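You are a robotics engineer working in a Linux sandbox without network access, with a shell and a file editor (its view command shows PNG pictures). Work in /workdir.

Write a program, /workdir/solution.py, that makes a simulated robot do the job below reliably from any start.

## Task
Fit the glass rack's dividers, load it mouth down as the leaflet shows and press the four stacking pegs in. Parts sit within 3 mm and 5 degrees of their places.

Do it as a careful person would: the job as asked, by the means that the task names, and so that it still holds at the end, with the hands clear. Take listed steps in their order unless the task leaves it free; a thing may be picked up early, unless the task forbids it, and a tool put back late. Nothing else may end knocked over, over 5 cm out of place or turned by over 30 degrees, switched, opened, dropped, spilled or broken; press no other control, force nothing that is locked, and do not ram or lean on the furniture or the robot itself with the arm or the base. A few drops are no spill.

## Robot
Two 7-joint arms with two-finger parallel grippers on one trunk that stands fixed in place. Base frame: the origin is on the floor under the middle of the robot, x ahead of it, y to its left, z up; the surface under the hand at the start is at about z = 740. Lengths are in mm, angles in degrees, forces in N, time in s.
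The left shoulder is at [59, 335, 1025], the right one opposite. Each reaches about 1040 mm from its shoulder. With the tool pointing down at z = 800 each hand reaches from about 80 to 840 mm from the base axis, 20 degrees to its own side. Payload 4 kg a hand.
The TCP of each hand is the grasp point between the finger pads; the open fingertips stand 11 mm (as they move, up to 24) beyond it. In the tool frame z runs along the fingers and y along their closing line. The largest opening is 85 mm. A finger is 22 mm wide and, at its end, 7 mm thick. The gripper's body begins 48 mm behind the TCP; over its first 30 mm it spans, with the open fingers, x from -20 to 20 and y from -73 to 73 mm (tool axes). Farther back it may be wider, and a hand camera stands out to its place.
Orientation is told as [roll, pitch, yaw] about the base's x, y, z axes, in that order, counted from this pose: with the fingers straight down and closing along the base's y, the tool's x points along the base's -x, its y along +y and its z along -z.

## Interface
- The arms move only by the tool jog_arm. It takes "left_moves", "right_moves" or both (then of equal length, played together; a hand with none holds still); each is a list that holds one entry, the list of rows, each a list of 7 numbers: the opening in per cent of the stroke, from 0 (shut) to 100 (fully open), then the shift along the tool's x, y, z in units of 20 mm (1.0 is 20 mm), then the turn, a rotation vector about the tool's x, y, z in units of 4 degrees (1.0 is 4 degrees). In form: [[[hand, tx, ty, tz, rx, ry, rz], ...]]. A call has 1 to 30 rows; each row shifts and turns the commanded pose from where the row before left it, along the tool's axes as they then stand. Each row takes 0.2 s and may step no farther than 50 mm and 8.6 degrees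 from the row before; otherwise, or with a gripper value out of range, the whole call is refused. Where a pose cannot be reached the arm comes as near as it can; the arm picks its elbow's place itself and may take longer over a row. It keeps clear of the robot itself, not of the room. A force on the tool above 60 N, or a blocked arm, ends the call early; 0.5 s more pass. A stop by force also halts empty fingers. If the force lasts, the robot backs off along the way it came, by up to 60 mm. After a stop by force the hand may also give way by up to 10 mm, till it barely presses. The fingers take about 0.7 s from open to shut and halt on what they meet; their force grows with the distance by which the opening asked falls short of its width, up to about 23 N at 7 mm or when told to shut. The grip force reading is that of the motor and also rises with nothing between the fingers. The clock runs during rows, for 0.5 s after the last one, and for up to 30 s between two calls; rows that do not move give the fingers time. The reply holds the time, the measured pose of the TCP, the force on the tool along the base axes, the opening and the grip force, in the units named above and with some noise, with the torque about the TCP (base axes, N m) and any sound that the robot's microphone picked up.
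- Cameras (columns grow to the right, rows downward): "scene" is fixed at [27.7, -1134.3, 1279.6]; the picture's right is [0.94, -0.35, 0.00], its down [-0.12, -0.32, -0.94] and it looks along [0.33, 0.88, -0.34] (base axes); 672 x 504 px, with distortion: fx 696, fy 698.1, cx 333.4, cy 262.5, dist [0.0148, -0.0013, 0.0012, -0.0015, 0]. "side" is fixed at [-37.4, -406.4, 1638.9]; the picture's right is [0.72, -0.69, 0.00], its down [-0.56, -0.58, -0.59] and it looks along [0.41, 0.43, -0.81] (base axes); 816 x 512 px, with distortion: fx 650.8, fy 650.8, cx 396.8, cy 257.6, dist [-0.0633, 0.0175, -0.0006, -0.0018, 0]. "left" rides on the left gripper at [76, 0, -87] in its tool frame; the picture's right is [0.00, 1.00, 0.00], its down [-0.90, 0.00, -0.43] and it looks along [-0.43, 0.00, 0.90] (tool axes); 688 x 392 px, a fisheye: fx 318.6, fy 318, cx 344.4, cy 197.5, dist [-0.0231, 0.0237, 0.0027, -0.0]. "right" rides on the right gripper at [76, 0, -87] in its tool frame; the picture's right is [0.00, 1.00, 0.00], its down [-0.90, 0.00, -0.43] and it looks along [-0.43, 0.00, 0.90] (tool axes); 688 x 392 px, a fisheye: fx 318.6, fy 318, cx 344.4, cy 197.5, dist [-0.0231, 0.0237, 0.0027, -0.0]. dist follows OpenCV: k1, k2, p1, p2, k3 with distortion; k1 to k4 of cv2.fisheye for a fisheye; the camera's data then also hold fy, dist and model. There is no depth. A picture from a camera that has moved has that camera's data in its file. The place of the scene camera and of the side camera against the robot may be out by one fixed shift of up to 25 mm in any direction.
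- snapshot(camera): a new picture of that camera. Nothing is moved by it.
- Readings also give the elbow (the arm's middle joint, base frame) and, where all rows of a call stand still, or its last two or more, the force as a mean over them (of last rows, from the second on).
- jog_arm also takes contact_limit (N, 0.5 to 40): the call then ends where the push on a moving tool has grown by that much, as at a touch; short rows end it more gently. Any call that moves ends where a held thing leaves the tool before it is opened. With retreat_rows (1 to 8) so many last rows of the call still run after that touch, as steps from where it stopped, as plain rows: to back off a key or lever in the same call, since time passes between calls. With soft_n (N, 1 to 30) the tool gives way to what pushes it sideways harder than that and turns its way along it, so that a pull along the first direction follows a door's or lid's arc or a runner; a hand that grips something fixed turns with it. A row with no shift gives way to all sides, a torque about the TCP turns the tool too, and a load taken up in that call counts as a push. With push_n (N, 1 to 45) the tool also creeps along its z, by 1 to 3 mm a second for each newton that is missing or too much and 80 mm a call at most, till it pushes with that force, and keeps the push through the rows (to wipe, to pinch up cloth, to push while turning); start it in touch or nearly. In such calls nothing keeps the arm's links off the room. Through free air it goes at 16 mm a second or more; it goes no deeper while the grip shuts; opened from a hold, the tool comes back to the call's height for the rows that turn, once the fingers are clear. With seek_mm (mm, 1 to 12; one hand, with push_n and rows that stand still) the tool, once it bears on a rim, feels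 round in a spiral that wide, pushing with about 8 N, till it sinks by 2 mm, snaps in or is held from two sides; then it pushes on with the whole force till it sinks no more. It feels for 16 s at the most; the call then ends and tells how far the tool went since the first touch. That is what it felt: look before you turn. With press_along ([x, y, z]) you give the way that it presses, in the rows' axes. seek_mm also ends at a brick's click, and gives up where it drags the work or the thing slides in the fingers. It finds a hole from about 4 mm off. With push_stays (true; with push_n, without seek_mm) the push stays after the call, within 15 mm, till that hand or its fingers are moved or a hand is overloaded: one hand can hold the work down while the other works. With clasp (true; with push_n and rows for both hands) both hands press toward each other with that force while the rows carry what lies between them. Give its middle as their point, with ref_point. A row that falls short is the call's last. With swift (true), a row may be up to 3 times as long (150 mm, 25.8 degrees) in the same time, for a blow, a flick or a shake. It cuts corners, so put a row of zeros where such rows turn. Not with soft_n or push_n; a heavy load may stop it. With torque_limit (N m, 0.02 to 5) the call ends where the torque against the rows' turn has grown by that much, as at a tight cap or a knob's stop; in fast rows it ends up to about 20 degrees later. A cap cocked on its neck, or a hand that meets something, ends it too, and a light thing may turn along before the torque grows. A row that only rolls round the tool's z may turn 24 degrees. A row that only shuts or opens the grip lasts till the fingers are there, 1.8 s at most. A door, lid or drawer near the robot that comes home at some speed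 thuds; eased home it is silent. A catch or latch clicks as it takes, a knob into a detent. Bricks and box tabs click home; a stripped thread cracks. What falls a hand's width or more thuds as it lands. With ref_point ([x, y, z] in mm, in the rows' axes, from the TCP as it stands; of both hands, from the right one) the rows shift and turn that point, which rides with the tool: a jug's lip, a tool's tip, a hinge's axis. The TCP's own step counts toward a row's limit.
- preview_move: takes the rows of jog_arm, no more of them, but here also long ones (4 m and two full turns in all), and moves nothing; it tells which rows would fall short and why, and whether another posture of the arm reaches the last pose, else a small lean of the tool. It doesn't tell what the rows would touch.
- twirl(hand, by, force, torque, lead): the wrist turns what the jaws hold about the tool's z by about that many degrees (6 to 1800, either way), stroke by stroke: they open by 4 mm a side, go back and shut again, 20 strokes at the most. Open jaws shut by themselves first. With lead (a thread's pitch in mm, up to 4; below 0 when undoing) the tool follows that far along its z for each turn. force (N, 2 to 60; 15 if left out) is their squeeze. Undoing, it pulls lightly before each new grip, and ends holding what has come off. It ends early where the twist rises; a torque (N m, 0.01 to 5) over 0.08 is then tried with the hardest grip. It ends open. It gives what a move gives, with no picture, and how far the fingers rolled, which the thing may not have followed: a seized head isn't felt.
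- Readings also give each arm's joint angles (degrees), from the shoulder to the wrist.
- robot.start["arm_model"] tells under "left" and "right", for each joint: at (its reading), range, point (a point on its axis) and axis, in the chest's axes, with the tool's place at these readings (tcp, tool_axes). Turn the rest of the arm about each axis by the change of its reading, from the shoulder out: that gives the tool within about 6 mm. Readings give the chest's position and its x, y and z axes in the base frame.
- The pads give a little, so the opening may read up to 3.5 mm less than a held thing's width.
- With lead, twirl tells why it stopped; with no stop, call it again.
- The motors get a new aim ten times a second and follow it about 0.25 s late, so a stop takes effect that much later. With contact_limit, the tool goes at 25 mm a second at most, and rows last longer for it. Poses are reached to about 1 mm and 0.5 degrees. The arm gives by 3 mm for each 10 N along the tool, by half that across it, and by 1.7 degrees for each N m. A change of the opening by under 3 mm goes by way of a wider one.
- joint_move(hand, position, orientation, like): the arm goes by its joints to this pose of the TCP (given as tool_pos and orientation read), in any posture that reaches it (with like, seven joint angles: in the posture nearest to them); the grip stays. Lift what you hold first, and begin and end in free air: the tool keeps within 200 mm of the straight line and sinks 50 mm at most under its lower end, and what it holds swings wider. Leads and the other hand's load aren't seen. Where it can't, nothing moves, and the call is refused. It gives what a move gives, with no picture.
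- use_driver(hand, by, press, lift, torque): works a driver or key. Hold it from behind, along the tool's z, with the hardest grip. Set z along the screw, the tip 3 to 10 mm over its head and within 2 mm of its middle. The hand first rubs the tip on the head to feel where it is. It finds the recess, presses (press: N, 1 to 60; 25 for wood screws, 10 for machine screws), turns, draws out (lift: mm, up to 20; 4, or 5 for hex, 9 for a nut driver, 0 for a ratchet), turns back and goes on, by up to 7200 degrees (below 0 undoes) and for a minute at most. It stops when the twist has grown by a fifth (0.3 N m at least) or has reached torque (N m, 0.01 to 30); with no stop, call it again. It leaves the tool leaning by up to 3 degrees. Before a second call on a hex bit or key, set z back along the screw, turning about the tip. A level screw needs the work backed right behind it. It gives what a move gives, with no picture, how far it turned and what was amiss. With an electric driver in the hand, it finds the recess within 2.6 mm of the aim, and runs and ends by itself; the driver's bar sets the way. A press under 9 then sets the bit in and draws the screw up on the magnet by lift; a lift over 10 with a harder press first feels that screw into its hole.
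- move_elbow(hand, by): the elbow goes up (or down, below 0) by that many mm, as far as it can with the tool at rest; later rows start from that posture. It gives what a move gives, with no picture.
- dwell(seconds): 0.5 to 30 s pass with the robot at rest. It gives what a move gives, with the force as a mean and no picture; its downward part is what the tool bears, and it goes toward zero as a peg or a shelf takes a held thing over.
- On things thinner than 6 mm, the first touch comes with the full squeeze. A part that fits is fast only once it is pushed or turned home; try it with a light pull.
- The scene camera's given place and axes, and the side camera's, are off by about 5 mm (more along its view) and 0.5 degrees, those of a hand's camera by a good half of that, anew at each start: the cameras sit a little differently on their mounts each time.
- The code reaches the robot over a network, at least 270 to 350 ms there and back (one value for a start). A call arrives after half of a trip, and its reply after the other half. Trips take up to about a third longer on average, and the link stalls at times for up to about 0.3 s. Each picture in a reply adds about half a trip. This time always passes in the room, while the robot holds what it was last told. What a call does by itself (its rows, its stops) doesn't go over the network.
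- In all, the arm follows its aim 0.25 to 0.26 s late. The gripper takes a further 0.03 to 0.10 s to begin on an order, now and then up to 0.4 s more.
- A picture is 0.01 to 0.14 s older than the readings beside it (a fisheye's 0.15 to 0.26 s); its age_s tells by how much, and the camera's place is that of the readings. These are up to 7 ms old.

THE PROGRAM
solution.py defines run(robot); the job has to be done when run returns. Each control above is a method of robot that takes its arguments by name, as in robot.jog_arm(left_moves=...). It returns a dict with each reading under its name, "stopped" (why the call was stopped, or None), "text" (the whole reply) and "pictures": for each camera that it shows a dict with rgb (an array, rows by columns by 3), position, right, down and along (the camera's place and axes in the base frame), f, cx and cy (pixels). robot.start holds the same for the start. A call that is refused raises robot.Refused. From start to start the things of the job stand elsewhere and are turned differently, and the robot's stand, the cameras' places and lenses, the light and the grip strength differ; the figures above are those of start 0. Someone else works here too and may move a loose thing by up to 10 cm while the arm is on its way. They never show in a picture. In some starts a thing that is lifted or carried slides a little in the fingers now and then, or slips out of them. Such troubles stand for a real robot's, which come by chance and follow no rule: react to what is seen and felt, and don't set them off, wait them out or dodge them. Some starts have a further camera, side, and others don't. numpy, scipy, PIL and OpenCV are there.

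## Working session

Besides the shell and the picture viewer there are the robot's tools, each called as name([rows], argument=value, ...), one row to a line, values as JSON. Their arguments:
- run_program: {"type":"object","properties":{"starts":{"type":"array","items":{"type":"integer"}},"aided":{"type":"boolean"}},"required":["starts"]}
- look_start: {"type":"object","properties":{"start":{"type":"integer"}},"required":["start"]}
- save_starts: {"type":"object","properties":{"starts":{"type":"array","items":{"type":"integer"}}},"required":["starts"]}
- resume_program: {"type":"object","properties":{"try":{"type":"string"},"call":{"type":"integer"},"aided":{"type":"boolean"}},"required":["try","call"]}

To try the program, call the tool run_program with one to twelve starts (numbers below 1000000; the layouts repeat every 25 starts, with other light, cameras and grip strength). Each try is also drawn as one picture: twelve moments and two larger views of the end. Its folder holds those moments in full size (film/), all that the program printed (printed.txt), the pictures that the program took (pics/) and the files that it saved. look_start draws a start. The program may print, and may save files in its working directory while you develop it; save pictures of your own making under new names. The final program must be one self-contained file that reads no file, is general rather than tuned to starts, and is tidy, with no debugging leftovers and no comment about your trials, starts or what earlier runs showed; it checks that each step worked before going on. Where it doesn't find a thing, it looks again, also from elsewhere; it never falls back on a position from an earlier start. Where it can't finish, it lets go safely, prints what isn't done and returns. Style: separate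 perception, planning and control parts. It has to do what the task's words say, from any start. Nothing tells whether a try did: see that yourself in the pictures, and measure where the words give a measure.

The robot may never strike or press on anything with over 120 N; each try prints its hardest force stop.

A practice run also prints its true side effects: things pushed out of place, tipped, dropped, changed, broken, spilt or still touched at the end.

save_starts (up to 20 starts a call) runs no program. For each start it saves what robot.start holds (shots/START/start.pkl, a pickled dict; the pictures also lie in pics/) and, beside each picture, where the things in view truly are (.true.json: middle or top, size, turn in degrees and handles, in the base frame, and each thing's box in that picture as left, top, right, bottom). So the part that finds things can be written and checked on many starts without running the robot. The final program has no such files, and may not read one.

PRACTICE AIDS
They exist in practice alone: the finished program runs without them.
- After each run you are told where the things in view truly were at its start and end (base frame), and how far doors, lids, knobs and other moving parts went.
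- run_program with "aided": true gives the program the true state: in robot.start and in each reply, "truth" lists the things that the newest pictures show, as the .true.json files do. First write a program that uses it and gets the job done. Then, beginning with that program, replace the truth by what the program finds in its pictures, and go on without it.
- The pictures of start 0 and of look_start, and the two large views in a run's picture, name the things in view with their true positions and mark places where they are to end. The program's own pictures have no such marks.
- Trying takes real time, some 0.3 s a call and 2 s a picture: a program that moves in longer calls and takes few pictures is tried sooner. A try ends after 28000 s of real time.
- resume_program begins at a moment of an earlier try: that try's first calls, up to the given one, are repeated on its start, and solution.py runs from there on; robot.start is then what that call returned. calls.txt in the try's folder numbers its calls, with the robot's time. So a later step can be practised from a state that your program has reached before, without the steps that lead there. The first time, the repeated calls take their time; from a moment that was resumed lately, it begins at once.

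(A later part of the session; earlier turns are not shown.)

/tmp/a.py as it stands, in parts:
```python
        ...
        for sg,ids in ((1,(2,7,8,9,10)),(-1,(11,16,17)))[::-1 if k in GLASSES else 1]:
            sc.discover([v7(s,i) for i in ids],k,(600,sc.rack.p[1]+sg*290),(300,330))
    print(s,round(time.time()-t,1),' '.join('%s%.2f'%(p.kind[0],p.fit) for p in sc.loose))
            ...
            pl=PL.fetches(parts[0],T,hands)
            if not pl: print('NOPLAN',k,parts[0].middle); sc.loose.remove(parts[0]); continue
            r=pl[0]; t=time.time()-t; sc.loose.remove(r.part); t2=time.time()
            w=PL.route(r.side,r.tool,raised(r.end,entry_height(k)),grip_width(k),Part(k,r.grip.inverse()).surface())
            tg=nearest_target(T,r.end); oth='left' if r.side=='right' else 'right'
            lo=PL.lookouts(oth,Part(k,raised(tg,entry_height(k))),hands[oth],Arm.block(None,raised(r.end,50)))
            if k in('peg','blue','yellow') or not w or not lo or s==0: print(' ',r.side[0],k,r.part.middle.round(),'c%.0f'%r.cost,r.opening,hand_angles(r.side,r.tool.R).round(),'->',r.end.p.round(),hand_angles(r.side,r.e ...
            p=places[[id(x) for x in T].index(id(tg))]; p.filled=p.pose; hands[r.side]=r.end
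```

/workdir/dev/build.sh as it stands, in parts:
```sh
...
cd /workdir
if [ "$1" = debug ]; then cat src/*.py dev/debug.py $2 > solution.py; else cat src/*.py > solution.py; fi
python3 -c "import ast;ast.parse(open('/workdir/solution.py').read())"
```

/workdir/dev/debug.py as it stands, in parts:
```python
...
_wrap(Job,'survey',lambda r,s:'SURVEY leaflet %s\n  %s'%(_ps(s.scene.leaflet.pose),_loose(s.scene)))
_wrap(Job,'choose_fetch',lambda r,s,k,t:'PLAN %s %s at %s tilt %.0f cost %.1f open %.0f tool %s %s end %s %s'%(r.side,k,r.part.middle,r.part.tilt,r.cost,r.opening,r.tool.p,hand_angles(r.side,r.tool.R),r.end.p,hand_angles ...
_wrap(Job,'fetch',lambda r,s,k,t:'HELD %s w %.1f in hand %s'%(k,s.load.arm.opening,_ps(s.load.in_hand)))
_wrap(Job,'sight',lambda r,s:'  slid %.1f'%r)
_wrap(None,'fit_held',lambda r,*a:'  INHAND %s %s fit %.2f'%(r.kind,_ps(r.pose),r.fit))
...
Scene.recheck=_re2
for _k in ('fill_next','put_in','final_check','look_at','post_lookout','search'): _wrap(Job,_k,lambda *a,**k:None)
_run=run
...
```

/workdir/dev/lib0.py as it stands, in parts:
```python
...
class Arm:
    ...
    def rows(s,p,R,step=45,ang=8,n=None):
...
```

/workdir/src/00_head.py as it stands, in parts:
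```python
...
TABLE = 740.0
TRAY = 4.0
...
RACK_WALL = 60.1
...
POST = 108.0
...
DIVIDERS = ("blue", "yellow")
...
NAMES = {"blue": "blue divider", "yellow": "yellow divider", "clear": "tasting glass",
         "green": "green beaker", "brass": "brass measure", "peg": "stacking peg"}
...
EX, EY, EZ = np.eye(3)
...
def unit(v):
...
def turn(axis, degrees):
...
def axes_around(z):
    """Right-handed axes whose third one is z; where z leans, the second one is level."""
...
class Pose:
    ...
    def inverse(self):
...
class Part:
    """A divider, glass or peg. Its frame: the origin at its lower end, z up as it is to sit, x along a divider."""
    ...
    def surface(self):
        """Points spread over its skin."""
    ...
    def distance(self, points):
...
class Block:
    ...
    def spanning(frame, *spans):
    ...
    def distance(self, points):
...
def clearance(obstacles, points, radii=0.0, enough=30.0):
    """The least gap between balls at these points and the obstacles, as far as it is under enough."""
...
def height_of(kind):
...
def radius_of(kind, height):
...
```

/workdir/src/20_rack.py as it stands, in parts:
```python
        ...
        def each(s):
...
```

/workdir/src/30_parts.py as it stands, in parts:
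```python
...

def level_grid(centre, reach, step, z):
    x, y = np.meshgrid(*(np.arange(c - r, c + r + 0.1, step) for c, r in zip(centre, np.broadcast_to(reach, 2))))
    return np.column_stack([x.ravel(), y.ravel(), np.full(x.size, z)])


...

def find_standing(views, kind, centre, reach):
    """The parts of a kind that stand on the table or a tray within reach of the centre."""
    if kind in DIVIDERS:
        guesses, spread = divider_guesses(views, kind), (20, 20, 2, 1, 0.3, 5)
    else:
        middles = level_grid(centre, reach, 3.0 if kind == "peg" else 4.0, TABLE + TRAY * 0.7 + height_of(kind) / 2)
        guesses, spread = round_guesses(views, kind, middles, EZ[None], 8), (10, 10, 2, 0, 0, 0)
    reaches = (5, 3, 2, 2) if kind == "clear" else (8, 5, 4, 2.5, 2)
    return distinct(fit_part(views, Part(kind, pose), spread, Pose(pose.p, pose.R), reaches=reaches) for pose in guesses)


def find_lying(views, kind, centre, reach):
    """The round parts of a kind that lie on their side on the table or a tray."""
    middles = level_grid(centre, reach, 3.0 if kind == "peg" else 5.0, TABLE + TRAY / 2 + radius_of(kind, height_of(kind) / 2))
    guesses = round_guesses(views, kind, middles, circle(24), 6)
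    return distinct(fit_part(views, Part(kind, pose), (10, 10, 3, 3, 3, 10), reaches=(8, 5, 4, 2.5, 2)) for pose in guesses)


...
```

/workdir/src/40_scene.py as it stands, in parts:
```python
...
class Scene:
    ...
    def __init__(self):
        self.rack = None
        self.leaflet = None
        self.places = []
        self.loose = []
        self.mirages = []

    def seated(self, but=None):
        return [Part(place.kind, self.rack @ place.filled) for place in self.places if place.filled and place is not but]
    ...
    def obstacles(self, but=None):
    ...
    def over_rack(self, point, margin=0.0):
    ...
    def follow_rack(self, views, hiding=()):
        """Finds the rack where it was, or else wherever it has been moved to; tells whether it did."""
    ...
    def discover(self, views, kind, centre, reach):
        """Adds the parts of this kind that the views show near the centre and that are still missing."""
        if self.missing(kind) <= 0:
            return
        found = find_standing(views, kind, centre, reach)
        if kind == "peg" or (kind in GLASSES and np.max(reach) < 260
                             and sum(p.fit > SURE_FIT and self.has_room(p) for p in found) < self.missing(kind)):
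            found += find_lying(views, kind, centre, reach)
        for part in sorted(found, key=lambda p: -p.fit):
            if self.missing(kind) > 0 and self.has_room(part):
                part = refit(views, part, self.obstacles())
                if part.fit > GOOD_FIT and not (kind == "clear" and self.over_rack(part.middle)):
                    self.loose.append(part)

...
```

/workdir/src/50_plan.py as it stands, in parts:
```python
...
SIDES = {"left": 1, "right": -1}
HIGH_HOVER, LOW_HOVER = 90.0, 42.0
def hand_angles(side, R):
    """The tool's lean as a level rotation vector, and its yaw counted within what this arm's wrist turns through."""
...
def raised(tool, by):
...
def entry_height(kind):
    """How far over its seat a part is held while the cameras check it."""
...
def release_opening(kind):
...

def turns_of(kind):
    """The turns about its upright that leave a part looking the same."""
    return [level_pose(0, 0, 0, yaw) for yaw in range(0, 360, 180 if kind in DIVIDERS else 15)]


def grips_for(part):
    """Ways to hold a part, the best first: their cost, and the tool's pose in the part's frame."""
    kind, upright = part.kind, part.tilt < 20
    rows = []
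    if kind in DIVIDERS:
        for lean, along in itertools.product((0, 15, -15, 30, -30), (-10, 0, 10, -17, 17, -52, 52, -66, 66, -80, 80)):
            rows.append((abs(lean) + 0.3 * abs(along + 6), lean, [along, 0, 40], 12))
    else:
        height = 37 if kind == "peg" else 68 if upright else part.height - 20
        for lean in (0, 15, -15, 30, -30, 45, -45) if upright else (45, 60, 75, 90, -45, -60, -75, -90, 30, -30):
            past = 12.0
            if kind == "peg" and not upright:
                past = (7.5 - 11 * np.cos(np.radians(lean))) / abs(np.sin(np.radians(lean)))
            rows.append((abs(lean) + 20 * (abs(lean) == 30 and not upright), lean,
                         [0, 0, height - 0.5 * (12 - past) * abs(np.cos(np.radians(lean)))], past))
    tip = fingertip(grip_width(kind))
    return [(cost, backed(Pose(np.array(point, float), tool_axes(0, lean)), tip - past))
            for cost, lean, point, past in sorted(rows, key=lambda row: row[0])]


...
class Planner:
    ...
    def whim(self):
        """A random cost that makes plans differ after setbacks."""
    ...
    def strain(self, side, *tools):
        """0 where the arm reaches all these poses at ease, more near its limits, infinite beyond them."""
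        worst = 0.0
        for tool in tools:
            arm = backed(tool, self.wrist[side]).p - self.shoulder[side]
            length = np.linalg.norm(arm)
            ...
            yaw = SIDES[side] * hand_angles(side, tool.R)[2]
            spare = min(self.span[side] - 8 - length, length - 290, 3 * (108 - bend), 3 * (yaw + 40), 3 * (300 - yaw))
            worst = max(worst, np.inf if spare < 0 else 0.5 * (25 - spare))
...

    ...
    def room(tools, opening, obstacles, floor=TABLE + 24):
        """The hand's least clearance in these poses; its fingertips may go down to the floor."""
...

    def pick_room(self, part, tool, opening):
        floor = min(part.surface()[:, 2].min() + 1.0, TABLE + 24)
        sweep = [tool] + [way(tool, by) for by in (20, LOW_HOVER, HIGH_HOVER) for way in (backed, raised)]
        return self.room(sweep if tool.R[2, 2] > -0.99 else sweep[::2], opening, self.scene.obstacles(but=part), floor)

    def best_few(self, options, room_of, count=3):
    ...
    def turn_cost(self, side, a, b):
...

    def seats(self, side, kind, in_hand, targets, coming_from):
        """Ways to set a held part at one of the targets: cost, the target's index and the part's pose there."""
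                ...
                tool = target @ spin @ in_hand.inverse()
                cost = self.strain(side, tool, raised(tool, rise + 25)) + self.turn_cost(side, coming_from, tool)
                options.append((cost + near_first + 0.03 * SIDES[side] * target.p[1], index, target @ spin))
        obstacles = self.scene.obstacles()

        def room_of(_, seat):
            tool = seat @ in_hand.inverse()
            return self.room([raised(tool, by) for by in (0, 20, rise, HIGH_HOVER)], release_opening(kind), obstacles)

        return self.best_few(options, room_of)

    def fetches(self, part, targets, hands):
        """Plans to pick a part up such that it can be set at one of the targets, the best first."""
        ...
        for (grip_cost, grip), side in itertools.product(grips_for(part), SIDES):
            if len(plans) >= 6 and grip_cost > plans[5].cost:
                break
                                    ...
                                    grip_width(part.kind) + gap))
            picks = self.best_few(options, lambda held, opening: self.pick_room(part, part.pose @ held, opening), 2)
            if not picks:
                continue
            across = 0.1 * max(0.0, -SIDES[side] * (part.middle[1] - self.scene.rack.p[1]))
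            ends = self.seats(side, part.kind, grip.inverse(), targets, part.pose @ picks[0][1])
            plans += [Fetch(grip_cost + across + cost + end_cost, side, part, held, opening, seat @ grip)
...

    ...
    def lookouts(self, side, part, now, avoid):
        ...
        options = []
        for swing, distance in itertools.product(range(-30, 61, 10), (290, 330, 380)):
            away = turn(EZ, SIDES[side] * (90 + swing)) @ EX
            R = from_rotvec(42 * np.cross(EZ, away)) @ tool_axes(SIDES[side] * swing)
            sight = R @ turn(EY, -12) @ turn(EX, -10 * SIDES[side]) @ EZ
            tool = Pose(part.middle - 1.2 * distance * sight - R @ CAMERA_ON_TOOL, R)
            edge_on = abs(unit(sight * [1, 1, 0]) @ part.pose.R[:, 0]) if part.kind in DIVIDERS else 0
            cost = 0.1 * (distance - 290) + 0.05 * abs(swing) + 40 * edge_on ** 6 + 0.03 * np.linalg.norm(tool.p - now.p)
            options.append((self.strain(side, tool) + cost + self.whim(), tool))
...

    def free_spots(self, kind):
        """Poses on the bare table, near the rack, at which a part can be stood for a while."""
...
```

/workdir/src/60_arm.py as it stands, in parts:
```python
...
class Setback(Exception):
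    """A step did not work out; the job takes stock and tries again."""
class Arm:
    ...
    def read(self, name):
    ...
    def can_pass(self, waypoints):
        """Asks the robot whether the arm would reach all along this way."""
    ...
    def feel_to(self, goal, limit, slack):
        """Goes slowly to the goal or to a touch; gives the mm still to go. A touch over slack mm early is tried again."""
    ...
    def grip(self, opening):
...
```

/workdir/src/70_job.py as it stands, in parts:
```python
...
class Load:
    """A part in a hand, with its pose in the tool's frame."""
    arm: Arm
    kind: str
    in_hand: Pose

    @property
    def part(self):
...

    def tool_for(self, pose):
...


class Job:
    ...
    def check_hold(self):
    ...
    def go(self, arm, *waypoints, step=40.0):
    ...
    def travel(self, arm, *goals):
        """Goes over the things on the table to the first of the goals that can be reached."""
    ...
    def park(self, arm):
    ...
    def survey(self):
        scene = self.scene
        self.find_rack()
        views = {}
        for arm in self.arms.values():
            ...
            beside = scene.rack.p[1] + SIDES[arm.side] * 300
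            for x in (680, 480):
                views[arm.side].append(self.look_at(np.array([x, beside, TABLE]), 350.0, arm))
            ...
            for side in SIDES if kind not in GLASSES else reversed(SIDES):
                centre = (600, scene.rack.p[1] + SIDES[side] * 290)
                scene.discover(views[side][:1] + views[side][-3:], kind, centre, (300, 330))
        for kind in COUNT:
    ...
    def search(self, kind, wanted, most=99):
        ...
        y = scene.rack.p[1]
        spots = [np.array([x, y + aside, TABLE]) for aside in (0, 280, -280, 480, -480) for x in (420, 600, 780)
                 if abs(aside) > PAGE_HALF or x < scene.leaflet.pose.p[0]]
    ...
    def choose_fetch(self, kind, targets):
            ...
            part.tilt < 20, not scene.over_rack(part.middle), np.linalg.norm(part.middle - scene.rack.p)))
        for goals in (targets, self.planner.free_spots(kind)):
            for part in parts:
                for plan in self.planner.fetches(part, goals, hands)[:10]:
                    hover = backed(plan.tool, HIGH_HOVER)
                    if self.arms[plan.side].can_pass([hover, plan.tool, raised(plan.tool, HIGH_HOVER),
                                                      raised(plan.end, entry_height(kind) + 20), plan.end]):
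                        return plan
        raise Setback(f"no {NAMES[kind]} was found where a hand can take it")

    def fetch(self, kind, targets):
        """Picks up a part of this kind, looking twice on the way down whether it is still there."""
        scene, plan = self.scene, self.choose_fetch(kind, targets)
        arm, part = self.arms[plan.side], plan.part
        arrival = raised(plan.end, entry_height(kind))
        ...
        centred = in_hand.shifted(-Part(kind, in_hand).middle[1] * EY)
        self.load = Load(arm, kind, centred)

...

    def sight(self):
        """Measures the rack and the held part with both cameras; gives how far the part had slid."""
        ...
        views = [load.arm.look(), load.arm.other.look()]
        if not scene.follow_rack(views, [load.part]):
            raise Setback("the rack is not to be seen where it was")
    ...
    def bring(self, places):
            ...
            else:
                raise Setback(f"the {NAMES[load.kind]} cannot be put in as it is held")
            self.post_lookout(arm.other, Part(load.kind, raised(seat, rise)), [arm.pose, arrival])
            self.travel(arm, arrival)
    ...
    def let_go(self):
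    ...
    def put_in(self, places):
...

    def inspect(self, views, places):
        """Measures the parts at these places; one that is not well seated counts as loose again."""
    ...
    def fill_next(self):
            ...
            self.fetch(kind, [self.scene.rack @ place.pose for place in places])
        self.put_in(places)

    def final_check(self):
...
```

```bash
cd /workdir && python3 - <<'EOF'
def sub(f,*pairs):
    s=open(f).read()
    for a,b in pairs:
        assert a in s,(f,a)
        s=s.replace(a,b)
    open(f,'w').write(s)
open('dev/sub.py','w').write('''def sub(f,*pairs):
    f='/workdir/'+f; s=open(f).read()
    for a,b in pairs:
        assert a in s,(f,a)
        s=s.replace(a,b)
    open(f,'w').write(s)
def between(f,a,b,new):
    f='/workdir/'+f; s=open(f).read(); i=s.index(a); j=s.index(b,i) if b else len(s)
    open(f,'w').write(s[:i]+new+s[j:])
''')
exec(open('dev/sub.py').read())
sub('src/30_parts.py',
('''def level_grid(centre, reach, step, z):
''','''def level_grid(centre, reach, step, z, taken):
    """Points of a level grid, without those at which something else is known to be."""
'''),
('''    return np.column_stack([x.ravel(), y.ravel(), np.full(x.size, z)])
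''','''    points = np.column_stack([x.ravel(), y.ravel(), np.full(x.size, z)])
    for obstacle in taken:
        points = points[obstacle.distance(points) > 5]
    return points
'''),
("def find_standing(views, kind, centre, reach):","def find_standing(views, kind, centre, reach, taken):"),
("def find_lying(views, kind, centre, reach):","def find_lying(views, kind, centre, reach, taken):"),
("TABLE + TRAY * 0.7 + height_of(kind) / 2)","TABLE + TRAY * 0.7 + height_of(kind) / 2, taken)"),
("radius_of(kind, height_of(kind) / 2))","radius_of(kind, height_of(kind) / 2), taken)"),
)
sub('src/40_scene.py',
("        found = find_standing(views, kind, centre, reach)\n","""        inside = Block.spanning(self.rack, (-POST, POST), (-POST, POST), (0, RACK_WALL))
        taken = self.obstacles() + [inside] * (kind == "clear")
        found = find_standing(views, kind, centre, reach, taken)
"""),
("find_lying(views, kind, centre, reach)","find_lying(views, kind, centre, reach, taken)"),
(''' and not (kind == "clear" and self.over_rack(part.middle))''',''),
("        self.mirages = []\n","        self.mirages = []\n        self.stands = []\n"),
)
sub('src/50_plan.py',
("turn(EX, -10 * SIDES[side])","turn(EX, 14 * SIDES[side])"),
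("part.middle - 1.2 * distance * sight","part.middle - distance * sight"),
("(290, 330, 380)","(330, 370, 420)"),("0.1 * (distance - 290)","0.1 * (distance - 330)"),
("length - 290","length - 255"),
("across = 0.1 * max(0.0, -SIDES[side] * (part.middle[1] - self.scene.rack.p[1]))","across = 0.2 * max(0.0, -SIDES[side] * (part.middle[1] - self.scene.rack.p[1]))"),
('''        for lean in (0, 15, -15, 30, -30, 45, -45) if upright else (45, 60, 75, 90, -45, -60, -75, -90, 30, -30):
            past = 12.0
            if kind == "peg" and not upright:
                past = (7.5 - 11 * np.cos(np.radians(lean))) / abs(np.sin(np.radians(lean)))
            rows.append((abs(lean) + 20 * (abs(lean) == 30 and not upright), lean,
                         [0, 0, height - 0.5 * (12 - past) * abs(np.cos(np.radians(lean)))], past))
''','''        for lean, sign in itertools.product(range(0, 46, 15) if upright else range(30, 151, 15), (1, -1)):
            cos, sin = np.cos(np.radians(lean)), np.sin(np.radians(lean))
            past = (7.5 - 11 * abs(cos)) / sin if kind == "peg" and not upright else 12.0
            cost = lean if upright else 25 + 0.4 * min(abs(lean - 55), abs(lean - 100) + 10) + 20 * abs(cos) ** 6
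            if lean or sign > 0:
                rows.append((cost, sign * lean, [0, 0, height - 0.5 * (12 - past) * cos], past))
'''),
('''                cost = self.strain(side, tool, raised(tool, rise + 25)) + self.turn_cost(side, coming_from, tool)
''','''                if tool.R[2, 2] > 0.05 or abs(tool.R[2, 1]) > 0.3:
                    continue
                cost = self.strain(side, tool, raised(tool, rise + 25)) + self.turn_cost(side, coming_from, tool)
'''),
('''            return self.room([raised(tool, by) for by in (0, 20, rise, HIGH_HOVER)], release_opening(kind), obstacles)
''','''            sweep = [raised(tool, by) for by in (0, 20, rise, HIGH_HOVER)]
            return self.room(sweep, release_opening(kind), obstacles, finger_floor(Part(kind, seat)))
'''),
('''        floor = min(part.surface()[:, 2].min() + 1.0, TABLE + 24)
''',''),
("self.scene.obstacles(but=part), floor)","self.scene.obstacles(but=part),\n                         finger_floor(part))"),
('''def turns_of(''','''def finger_floor(part):
    """How low the fingertips may go beside a part: clear of the trays' fittings, unless it lies among them."""
    return TABLE + 24 if part.tilt < 20 else min(part.surface()[:, 2].min() + 1.0, TABLE + 24)


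def turns_of('''),
('''            if not picks:
                continue
''','''            if not picks:
                continue
'''),
)
between('src/50_plan.py','    def free_spots',None,'''    def stopovers(self, part, targets, hands):
        """Poses on free, level spots at which a part can be put down so as to get a better grip on it."""
        kind, others = part.kind, self.scene.obstacles(but=part)
        spots = [spot for spot in self.scene.stands if clearance(others, np.array([spot + 25 * EZ]), enough=60) > 48]
        spots.sort(key=lambda spot: np.linalg.norm(spot - part.middle) + 2 * abs(spot[0] - 500) + 5 * self.whim())
        low, high = (radius_of(kind, h) for h in (0.3 * part.height, 0.9 * part.height)) if kind not in DIVIDERS else (0, 0)
        poses = []
        for spot in spots[:3]:
            upright = [Pose(spot, np.eye(3))]
            if kind != "peg" or part.tilt < 20:
                poses += upright
            if kind not in DIVIDERS and part.tilt >= 20:
                for yaw in (180, 120, 240, 60, 300):
                    axis = unit(turn(EZ, yaw) @ EX * 0.6 * part.height + (high - low) * EZ)
                    middle = spot + radius_of(kind, part.height / 2) * EZ
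                    lying = Part(kind, Pose(middle - axis * part.height / 2, axes_around(axis)))
                    if self.fetches(lying, targets if kind == "peg" else upright, hands, but=part, enough=1):
                        poses.append(lying.pose)
        return poses
''')
sub('src/50_plan.py',
("def fetches(self, part, targets, hands):","def fetches(self, part, targets, hands, but=None, enough=6):"),
("if len(plans) >= 6 and grip_cost > plans[5].cost:","if len(plans) >= enough and (enough == 1 or grip_cost > plans[enough - 1].cost):"),
("self.pick_room(part, part.pose @ held, opening), 2)","self.pick_room(part, part.pose @ held, opening, but), 2)"),
("def pick_room(self, part, tool, opening):","def pick_room(self, part, tool, opening, but=None):"),
("self.scene.obstacles(but=part),\n","self.scene.obstacles(but or part),\n"),
("ends = self.seats(side, part.kind, grip.inverse(), targets, part.pose @ picks[0][1])","ends = self.seats(side, part.kind, grip.inverse(), targets, part.pose @ picks[0][1], but or part)"),
("def seats(self, side, kind, in_hand, targets, coming_from):","def seats(self, side, kind, in_hand, targets, coming_from, but=None):"),
("        obstacles = self.scene.obstacles()\n\n        def room_of","        obstacles = self.scene.obstacles(but)\n\n        def room_of"),
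)
sub('src/70_job.py',
('''        for goals in (targets, self.planner.free_spots(kind)):
            for part in parts:
''','''        for part in parts:
            for direct in (True, False):
                goals = targets if direct else self.planner.stopovers(part, targets, hands)
'''),
('''raised(plan.end, entry_height(kind) + 20), plan.end]):
                        return plan
''','''raised(plan.end, entry_height(kind) + 20), plan.end]):
                        return plan, [] if direct else goals
'''),
("        scene, plan = self.scene, self.choose_fetch(kind, targets)\n","        scene = self.scene\n        plan, stopovers = self.choose_fetch(kind, targets)\n"),
("self.load = Load(arm, kind, centred)","self.load = Load(arm, kind, centred, stopovers)\n        if part.tilt < 3 and not scene.over_rack(part.middle, 40) and part.pose.p[2] < TABLE + 8:\n            scene.stands.append(part.pose.p)"),
("    in_hand: Pose\n","    in_hand: Pose\n    stopovers: list\n"),
('''                raise Setback(f"the {NAMES[load.kind]} cannot be put in as it is held")
''','''                hands = {side: each.pose for side, each in self.arms.items()}
                load.stopovers = self.planner.stopovers(load.part, targets, hands)
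                raise Setback(f"the {NAMES[load.kind]} cannot be put in as it is held")
'''),
("        self.put_in(places)\n","""        if self.load.stopovers:
            self.put_down()
        else:
            self.put_in(places)
"""),
('''    def inspect(''','''    def put_down(self):
        """Sets the load on a free spot, from which it is then picked up anew."""
        load, arm = self.load, self.load.arm
        stopovers, load.stopovers = load.stopovers, []
        for _, _, pose in self.planner.seats(arm.side, load.kind, load.in_hand, stopovers, arm.pose):
            tool = load.tool_for(pose)
            if arm.can_pass([raised(tool, HIGH_HOVER), tool]):
                break
        else:
            raise Setback(f"there is no spot to put the {NAMES[load.kind]} down on")
        if np.linalg.norm((arm.other.pose.p - tool.p)[:2]) < 350:
            self.park(arm.other)
        self.travel(arm, raised(tool, 40))
        self.sight(rack_too=False)
        tool = load.tool_for(pose)
        self.go(arm, raised(tool, 15), step=10.0)
        arm.feel_to(raised(tool, -5), 2.5, 9.0)
        self.check_hold()
        self.scene.loose.append(Part(load.kind, pose))
        self.let_go()

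    def inspect('''),
("    def sight(self):","    def sight(self, rack_too=True):"),
("        if not scene.follow_rack(views, [load.part]):","        if rack_too and not scene.follow_rack(views, [load.part]):"),
("centre = (600, scene","centre = (560, scene"),("(300, 330))","(360, 330))"),
("for x in (680, 480):","for x in (660, 380):"),
("for x in (420, 600, 780)","for x in (340, 560, 780)"),
)
sub('dev/debug.py',("lambda r,s,k,t:'PLAN %s","lambda r,s,k,t:(lambda r,so:('RELAY ' if so else '')+'PLAN %s"),("hand_angles(r.side,r.end.R)))","hand_angles(r.side,r.end.R)))(*r))"),
("lambda r,s:'  slid %.1f'%r","lambda r,s,**k:'  slid %.1f'%r"),("'fill_next','put_in'","'fill_next','put_in','put_down'"))
s=open('/tmp/a.py').read()
s=s.replace("(600,sc.rack.p[1]+sg*290),(300,330)","(560,sc.rack.p[1]+sg*290),(360,330)")
s=s.replace("            if not pl: print('NOPLAN'","""            if not pl:
                so=PL.stopovers(parts[0],T,hands); pl=PL.fetches(parts[0],so,hands); print('  relay',len(so),len(pl),'%.1f'%(time.time()-t))
                if pl:
                    r=pl[0]; print('   ',r.side,hand_angles(r.side,r.tool.R).round(),r.end.p,hand_angles(r.side,r.end.R).round()); parts[0].pose=r.end@r.grip.inverse(); parts[0].pose=Pose(parts[0].pose.p,axes_around(parts[0].axis)); pl=PL.fetches(parts[0],T,hands)
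            if not pl: print('NOPLAN'""")
s=s.replace("sc.loose.remove(r.part);","sc.loose.remove(r.part); sc.stands+=[r.part.pose.p]*(r.part.tilt<3);")
s=s.replace("k in('peg','blue','yellow') or not w or not lo or s==0","k in('peg',) or not w or not lo or r.cost>30")
open('/tmp/a.py','w').write(s)
EOF
python3 /tmp/a.py
```

```text
0 7.6 g1.00 g1.00 g0.97 b0.88 b0.79 b0.78 b0.83 b0.81 y0.89 y0.80 p0.83 p0.80 p0.65 p0.81 c0.83 c0.79 c0.76
  l peg [323. 226. 755.] c40 40.0 [ 14.   6. 129.] -> [ 499. -140.  827.] [ 47. -59. 218.] (3, 893) [ 486. -338.  958.] 0.7 0.3
  l peg [268. 518. 753.] c55 40.0 [  0.  -0. 100.] -> [286. -94. 823.] [-54. -72. 143.] (4, 865) [ 309. -314.  958.] 0.4 0.1
  l peg [212. 250. 770.] c34 40.0 [  7.  13. 150.] -> [541.  83. 835.] [ 12.   9. 128.] (3, 865) [410. -82. 958.] 0.6 0.0
  l peg [559. 315. 771.] c10 40.0 [  0.   0. 135.] -> [324. 111. 836.] [  0.  -0. 128.] (3, 866) [ 334. -100.  958.] 0.2 0.0
4 8.3 g1.00 g0.99 g0.97 b0.91 b0.79 b0.80 b0.83 b0.81 y0.89 y0.79 p0.95 p0.92 p0.87 p0.69 c0.72 c0.68 c0.67
  relay 15 20 1.9
    left [ -5. -10.  -6.] [682.71 200.21 771.97] [13. -8. 60.]
  l peg [680. 196. 753.] c43 40.0 [ -0.   0. 240.] -> [ 461. -225.  823.] [ 15. -89. 190.] (4, 877) [ 488. -433.  958.] 2.3 0.2
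  r peg [ 399. -165.  769.] c1 40.0 [ 0. -0. 15.] -> [442.  -9. 836.] [ 0. -0. 10.] (3, 866) [452. 202. 958.] 0.2 0.0
  l peg [388.  17. 767.] c3 40.0 [ -0.  -0. 195.] -> [655.  27. 836.] [  0.  -0. 190.] (4, 878) [477. -87. 958.] 0.2 0.1
  l peg [491. 185. 772.] c20 40.0 [  0. -30. 180.] -> [ 685. -184.  834.] [-10. -28. 160.] (3, 900) [ 513. -300.  958.] 0.5 0.2
11 7.5 g0.99 g0.96 g0.93 b0.91 b0.86 b0.79 b0.83 b0.77 y0.92 y0.80 p0.93 p0.91 p0.92 p0.80 c0.80 c0.67 c0.68
  l peg [492. 272. 772.] c-4 40.0 [ 0. -0.  0.] -> [411. -97. 836.] [ 0. -0.  1.] (3, 902) [ 492. -291.  958.] 0.1 0.2
  l peg [548. 344. 773.] c1 40.0 [0. 0. 0.] -> [623. 124. 836.] [ 0. -0.  1.] (3, 866) [632. -87. 958.] 0.1 0.0
  l peg [819. 245. 769.] c62 40.0 [-26. -15. 300.] -> [625. -86. 834.] [-29.  -8. 286.] (4, 888) [ 637. -303.  958.] 0.3 0.1
  l peg [719. 358. 771.] c9 40.0 [  0.  -0. 285.] -> [407. 119. 836.] [  0.  -0. 286.] (3, 866) [520. -58. 958.] 0.2 0.0
27 7.2 g0.99 g0.97 g0.95 b0.89 b0.83 b0.82 b0.86 b0.83 y0.93 y0.87 p0.84 p0.81 p0.67 p0.63 c0.80 c0.78 c0.71
  l peg [436. 464. 755.] c44 40.0 [-2. 31.  5.] -> [389. -84. 832.] [  0. -60.   0.] (3, 874) [ 417. -295.  958.] 0.4 0.1
  r peg [349.  29. 766.] c-6 40.0 [-0.  0. -0.] -> [406. 132. 836.] [ 0. -0.  0.] (3, 866) [416. 343. 958.] 0.1 0.0
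  l peg [323. 308. 768.] c7 40.0 [ 0. -0.  0.] -> [622. 134. 836.] [ 0. -0.  0.] (3, 866) [445.  20. 958.] 0.3 0.0
  l peg [488. 529. 769.] c2 40.0 [ 0.  0. -0.] -> [624. -82. 836.] [ 0. -0.  0.] (4, 890) [ 469. -225.  958.] 0.1 0.2
35 7.4 g0.99 g0.97 g0.93 b0.88 b0.87 b0.86 b0.85 b0.78 y0.92 y0.89 p0.98 p0.90 p0.84 p0.81 c0.70 c0.61 c0.58
  relay 15 0 1.5
NOPLAN peg [710.76 227.68 750.5 ]
  r peg [342. -38. 768.] c-5 40.0 [ -0.   0. -15.] -> [416. 119. 836.] [ 0. -0. -9.] (3, 866) [425. 330. 958.] 0.1 0.0
  l peg [326.  74. 769.] c-3 40.0 [ -0.   0. 165.] -> [382. -94. 836.] [  0.  -0. 171.] (3, 866) [ 392. -305.  958.] 0.2 0.0
  l peg [440. 307. 772.] c-0 40.0 [  0.  -0. 165.] -> [629.  85. 836.] [  0.  -0. 171.] (3, 866) [452. -28. 958.] 0.1 0.0
```

```bash
cd /workdir; ls; wc -l src/* dev/*.py dev/build.sh; cat dev/build.sh
```

```text
dev
pics
runs
shots
solution.py
src
start0
   300 src/00_head.py
   144 src/10_camera.py
   163 src/20_rack.py
   274 src/30_parts.py
    68 src/35_leaflet.py
   113 src/40_scene.py
   276 src/50_plan.py
   137 src/60_arm.py
   412 src/70_job.py
    46 dev/cam.py
    69 dev/debug.py
    15 dev/e1.py
    33 dev/e2.py
    46 dev/e3.py
    30 dev/e4.py
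    19 dev/e5.py
    15 dev/e6.py
    43 dev/lib0.py
    49 dev/load.py
    16 dev/mont.py
     9 dev/sub.py
     5 dev/build.sh
  2282 total
#!/bin/bash
# build.sh            -> clean solution ; build.sh debug [extra.py] -> with logging
cd /workdir
if [ "$1" = debug ]; then cat src/*.py dev/debug.py $2 > solution.py; else cat src/*.py > solution.py; fi
python3 -c "import ast;ast.parse(open('/workdir/solution.py').read())"
```

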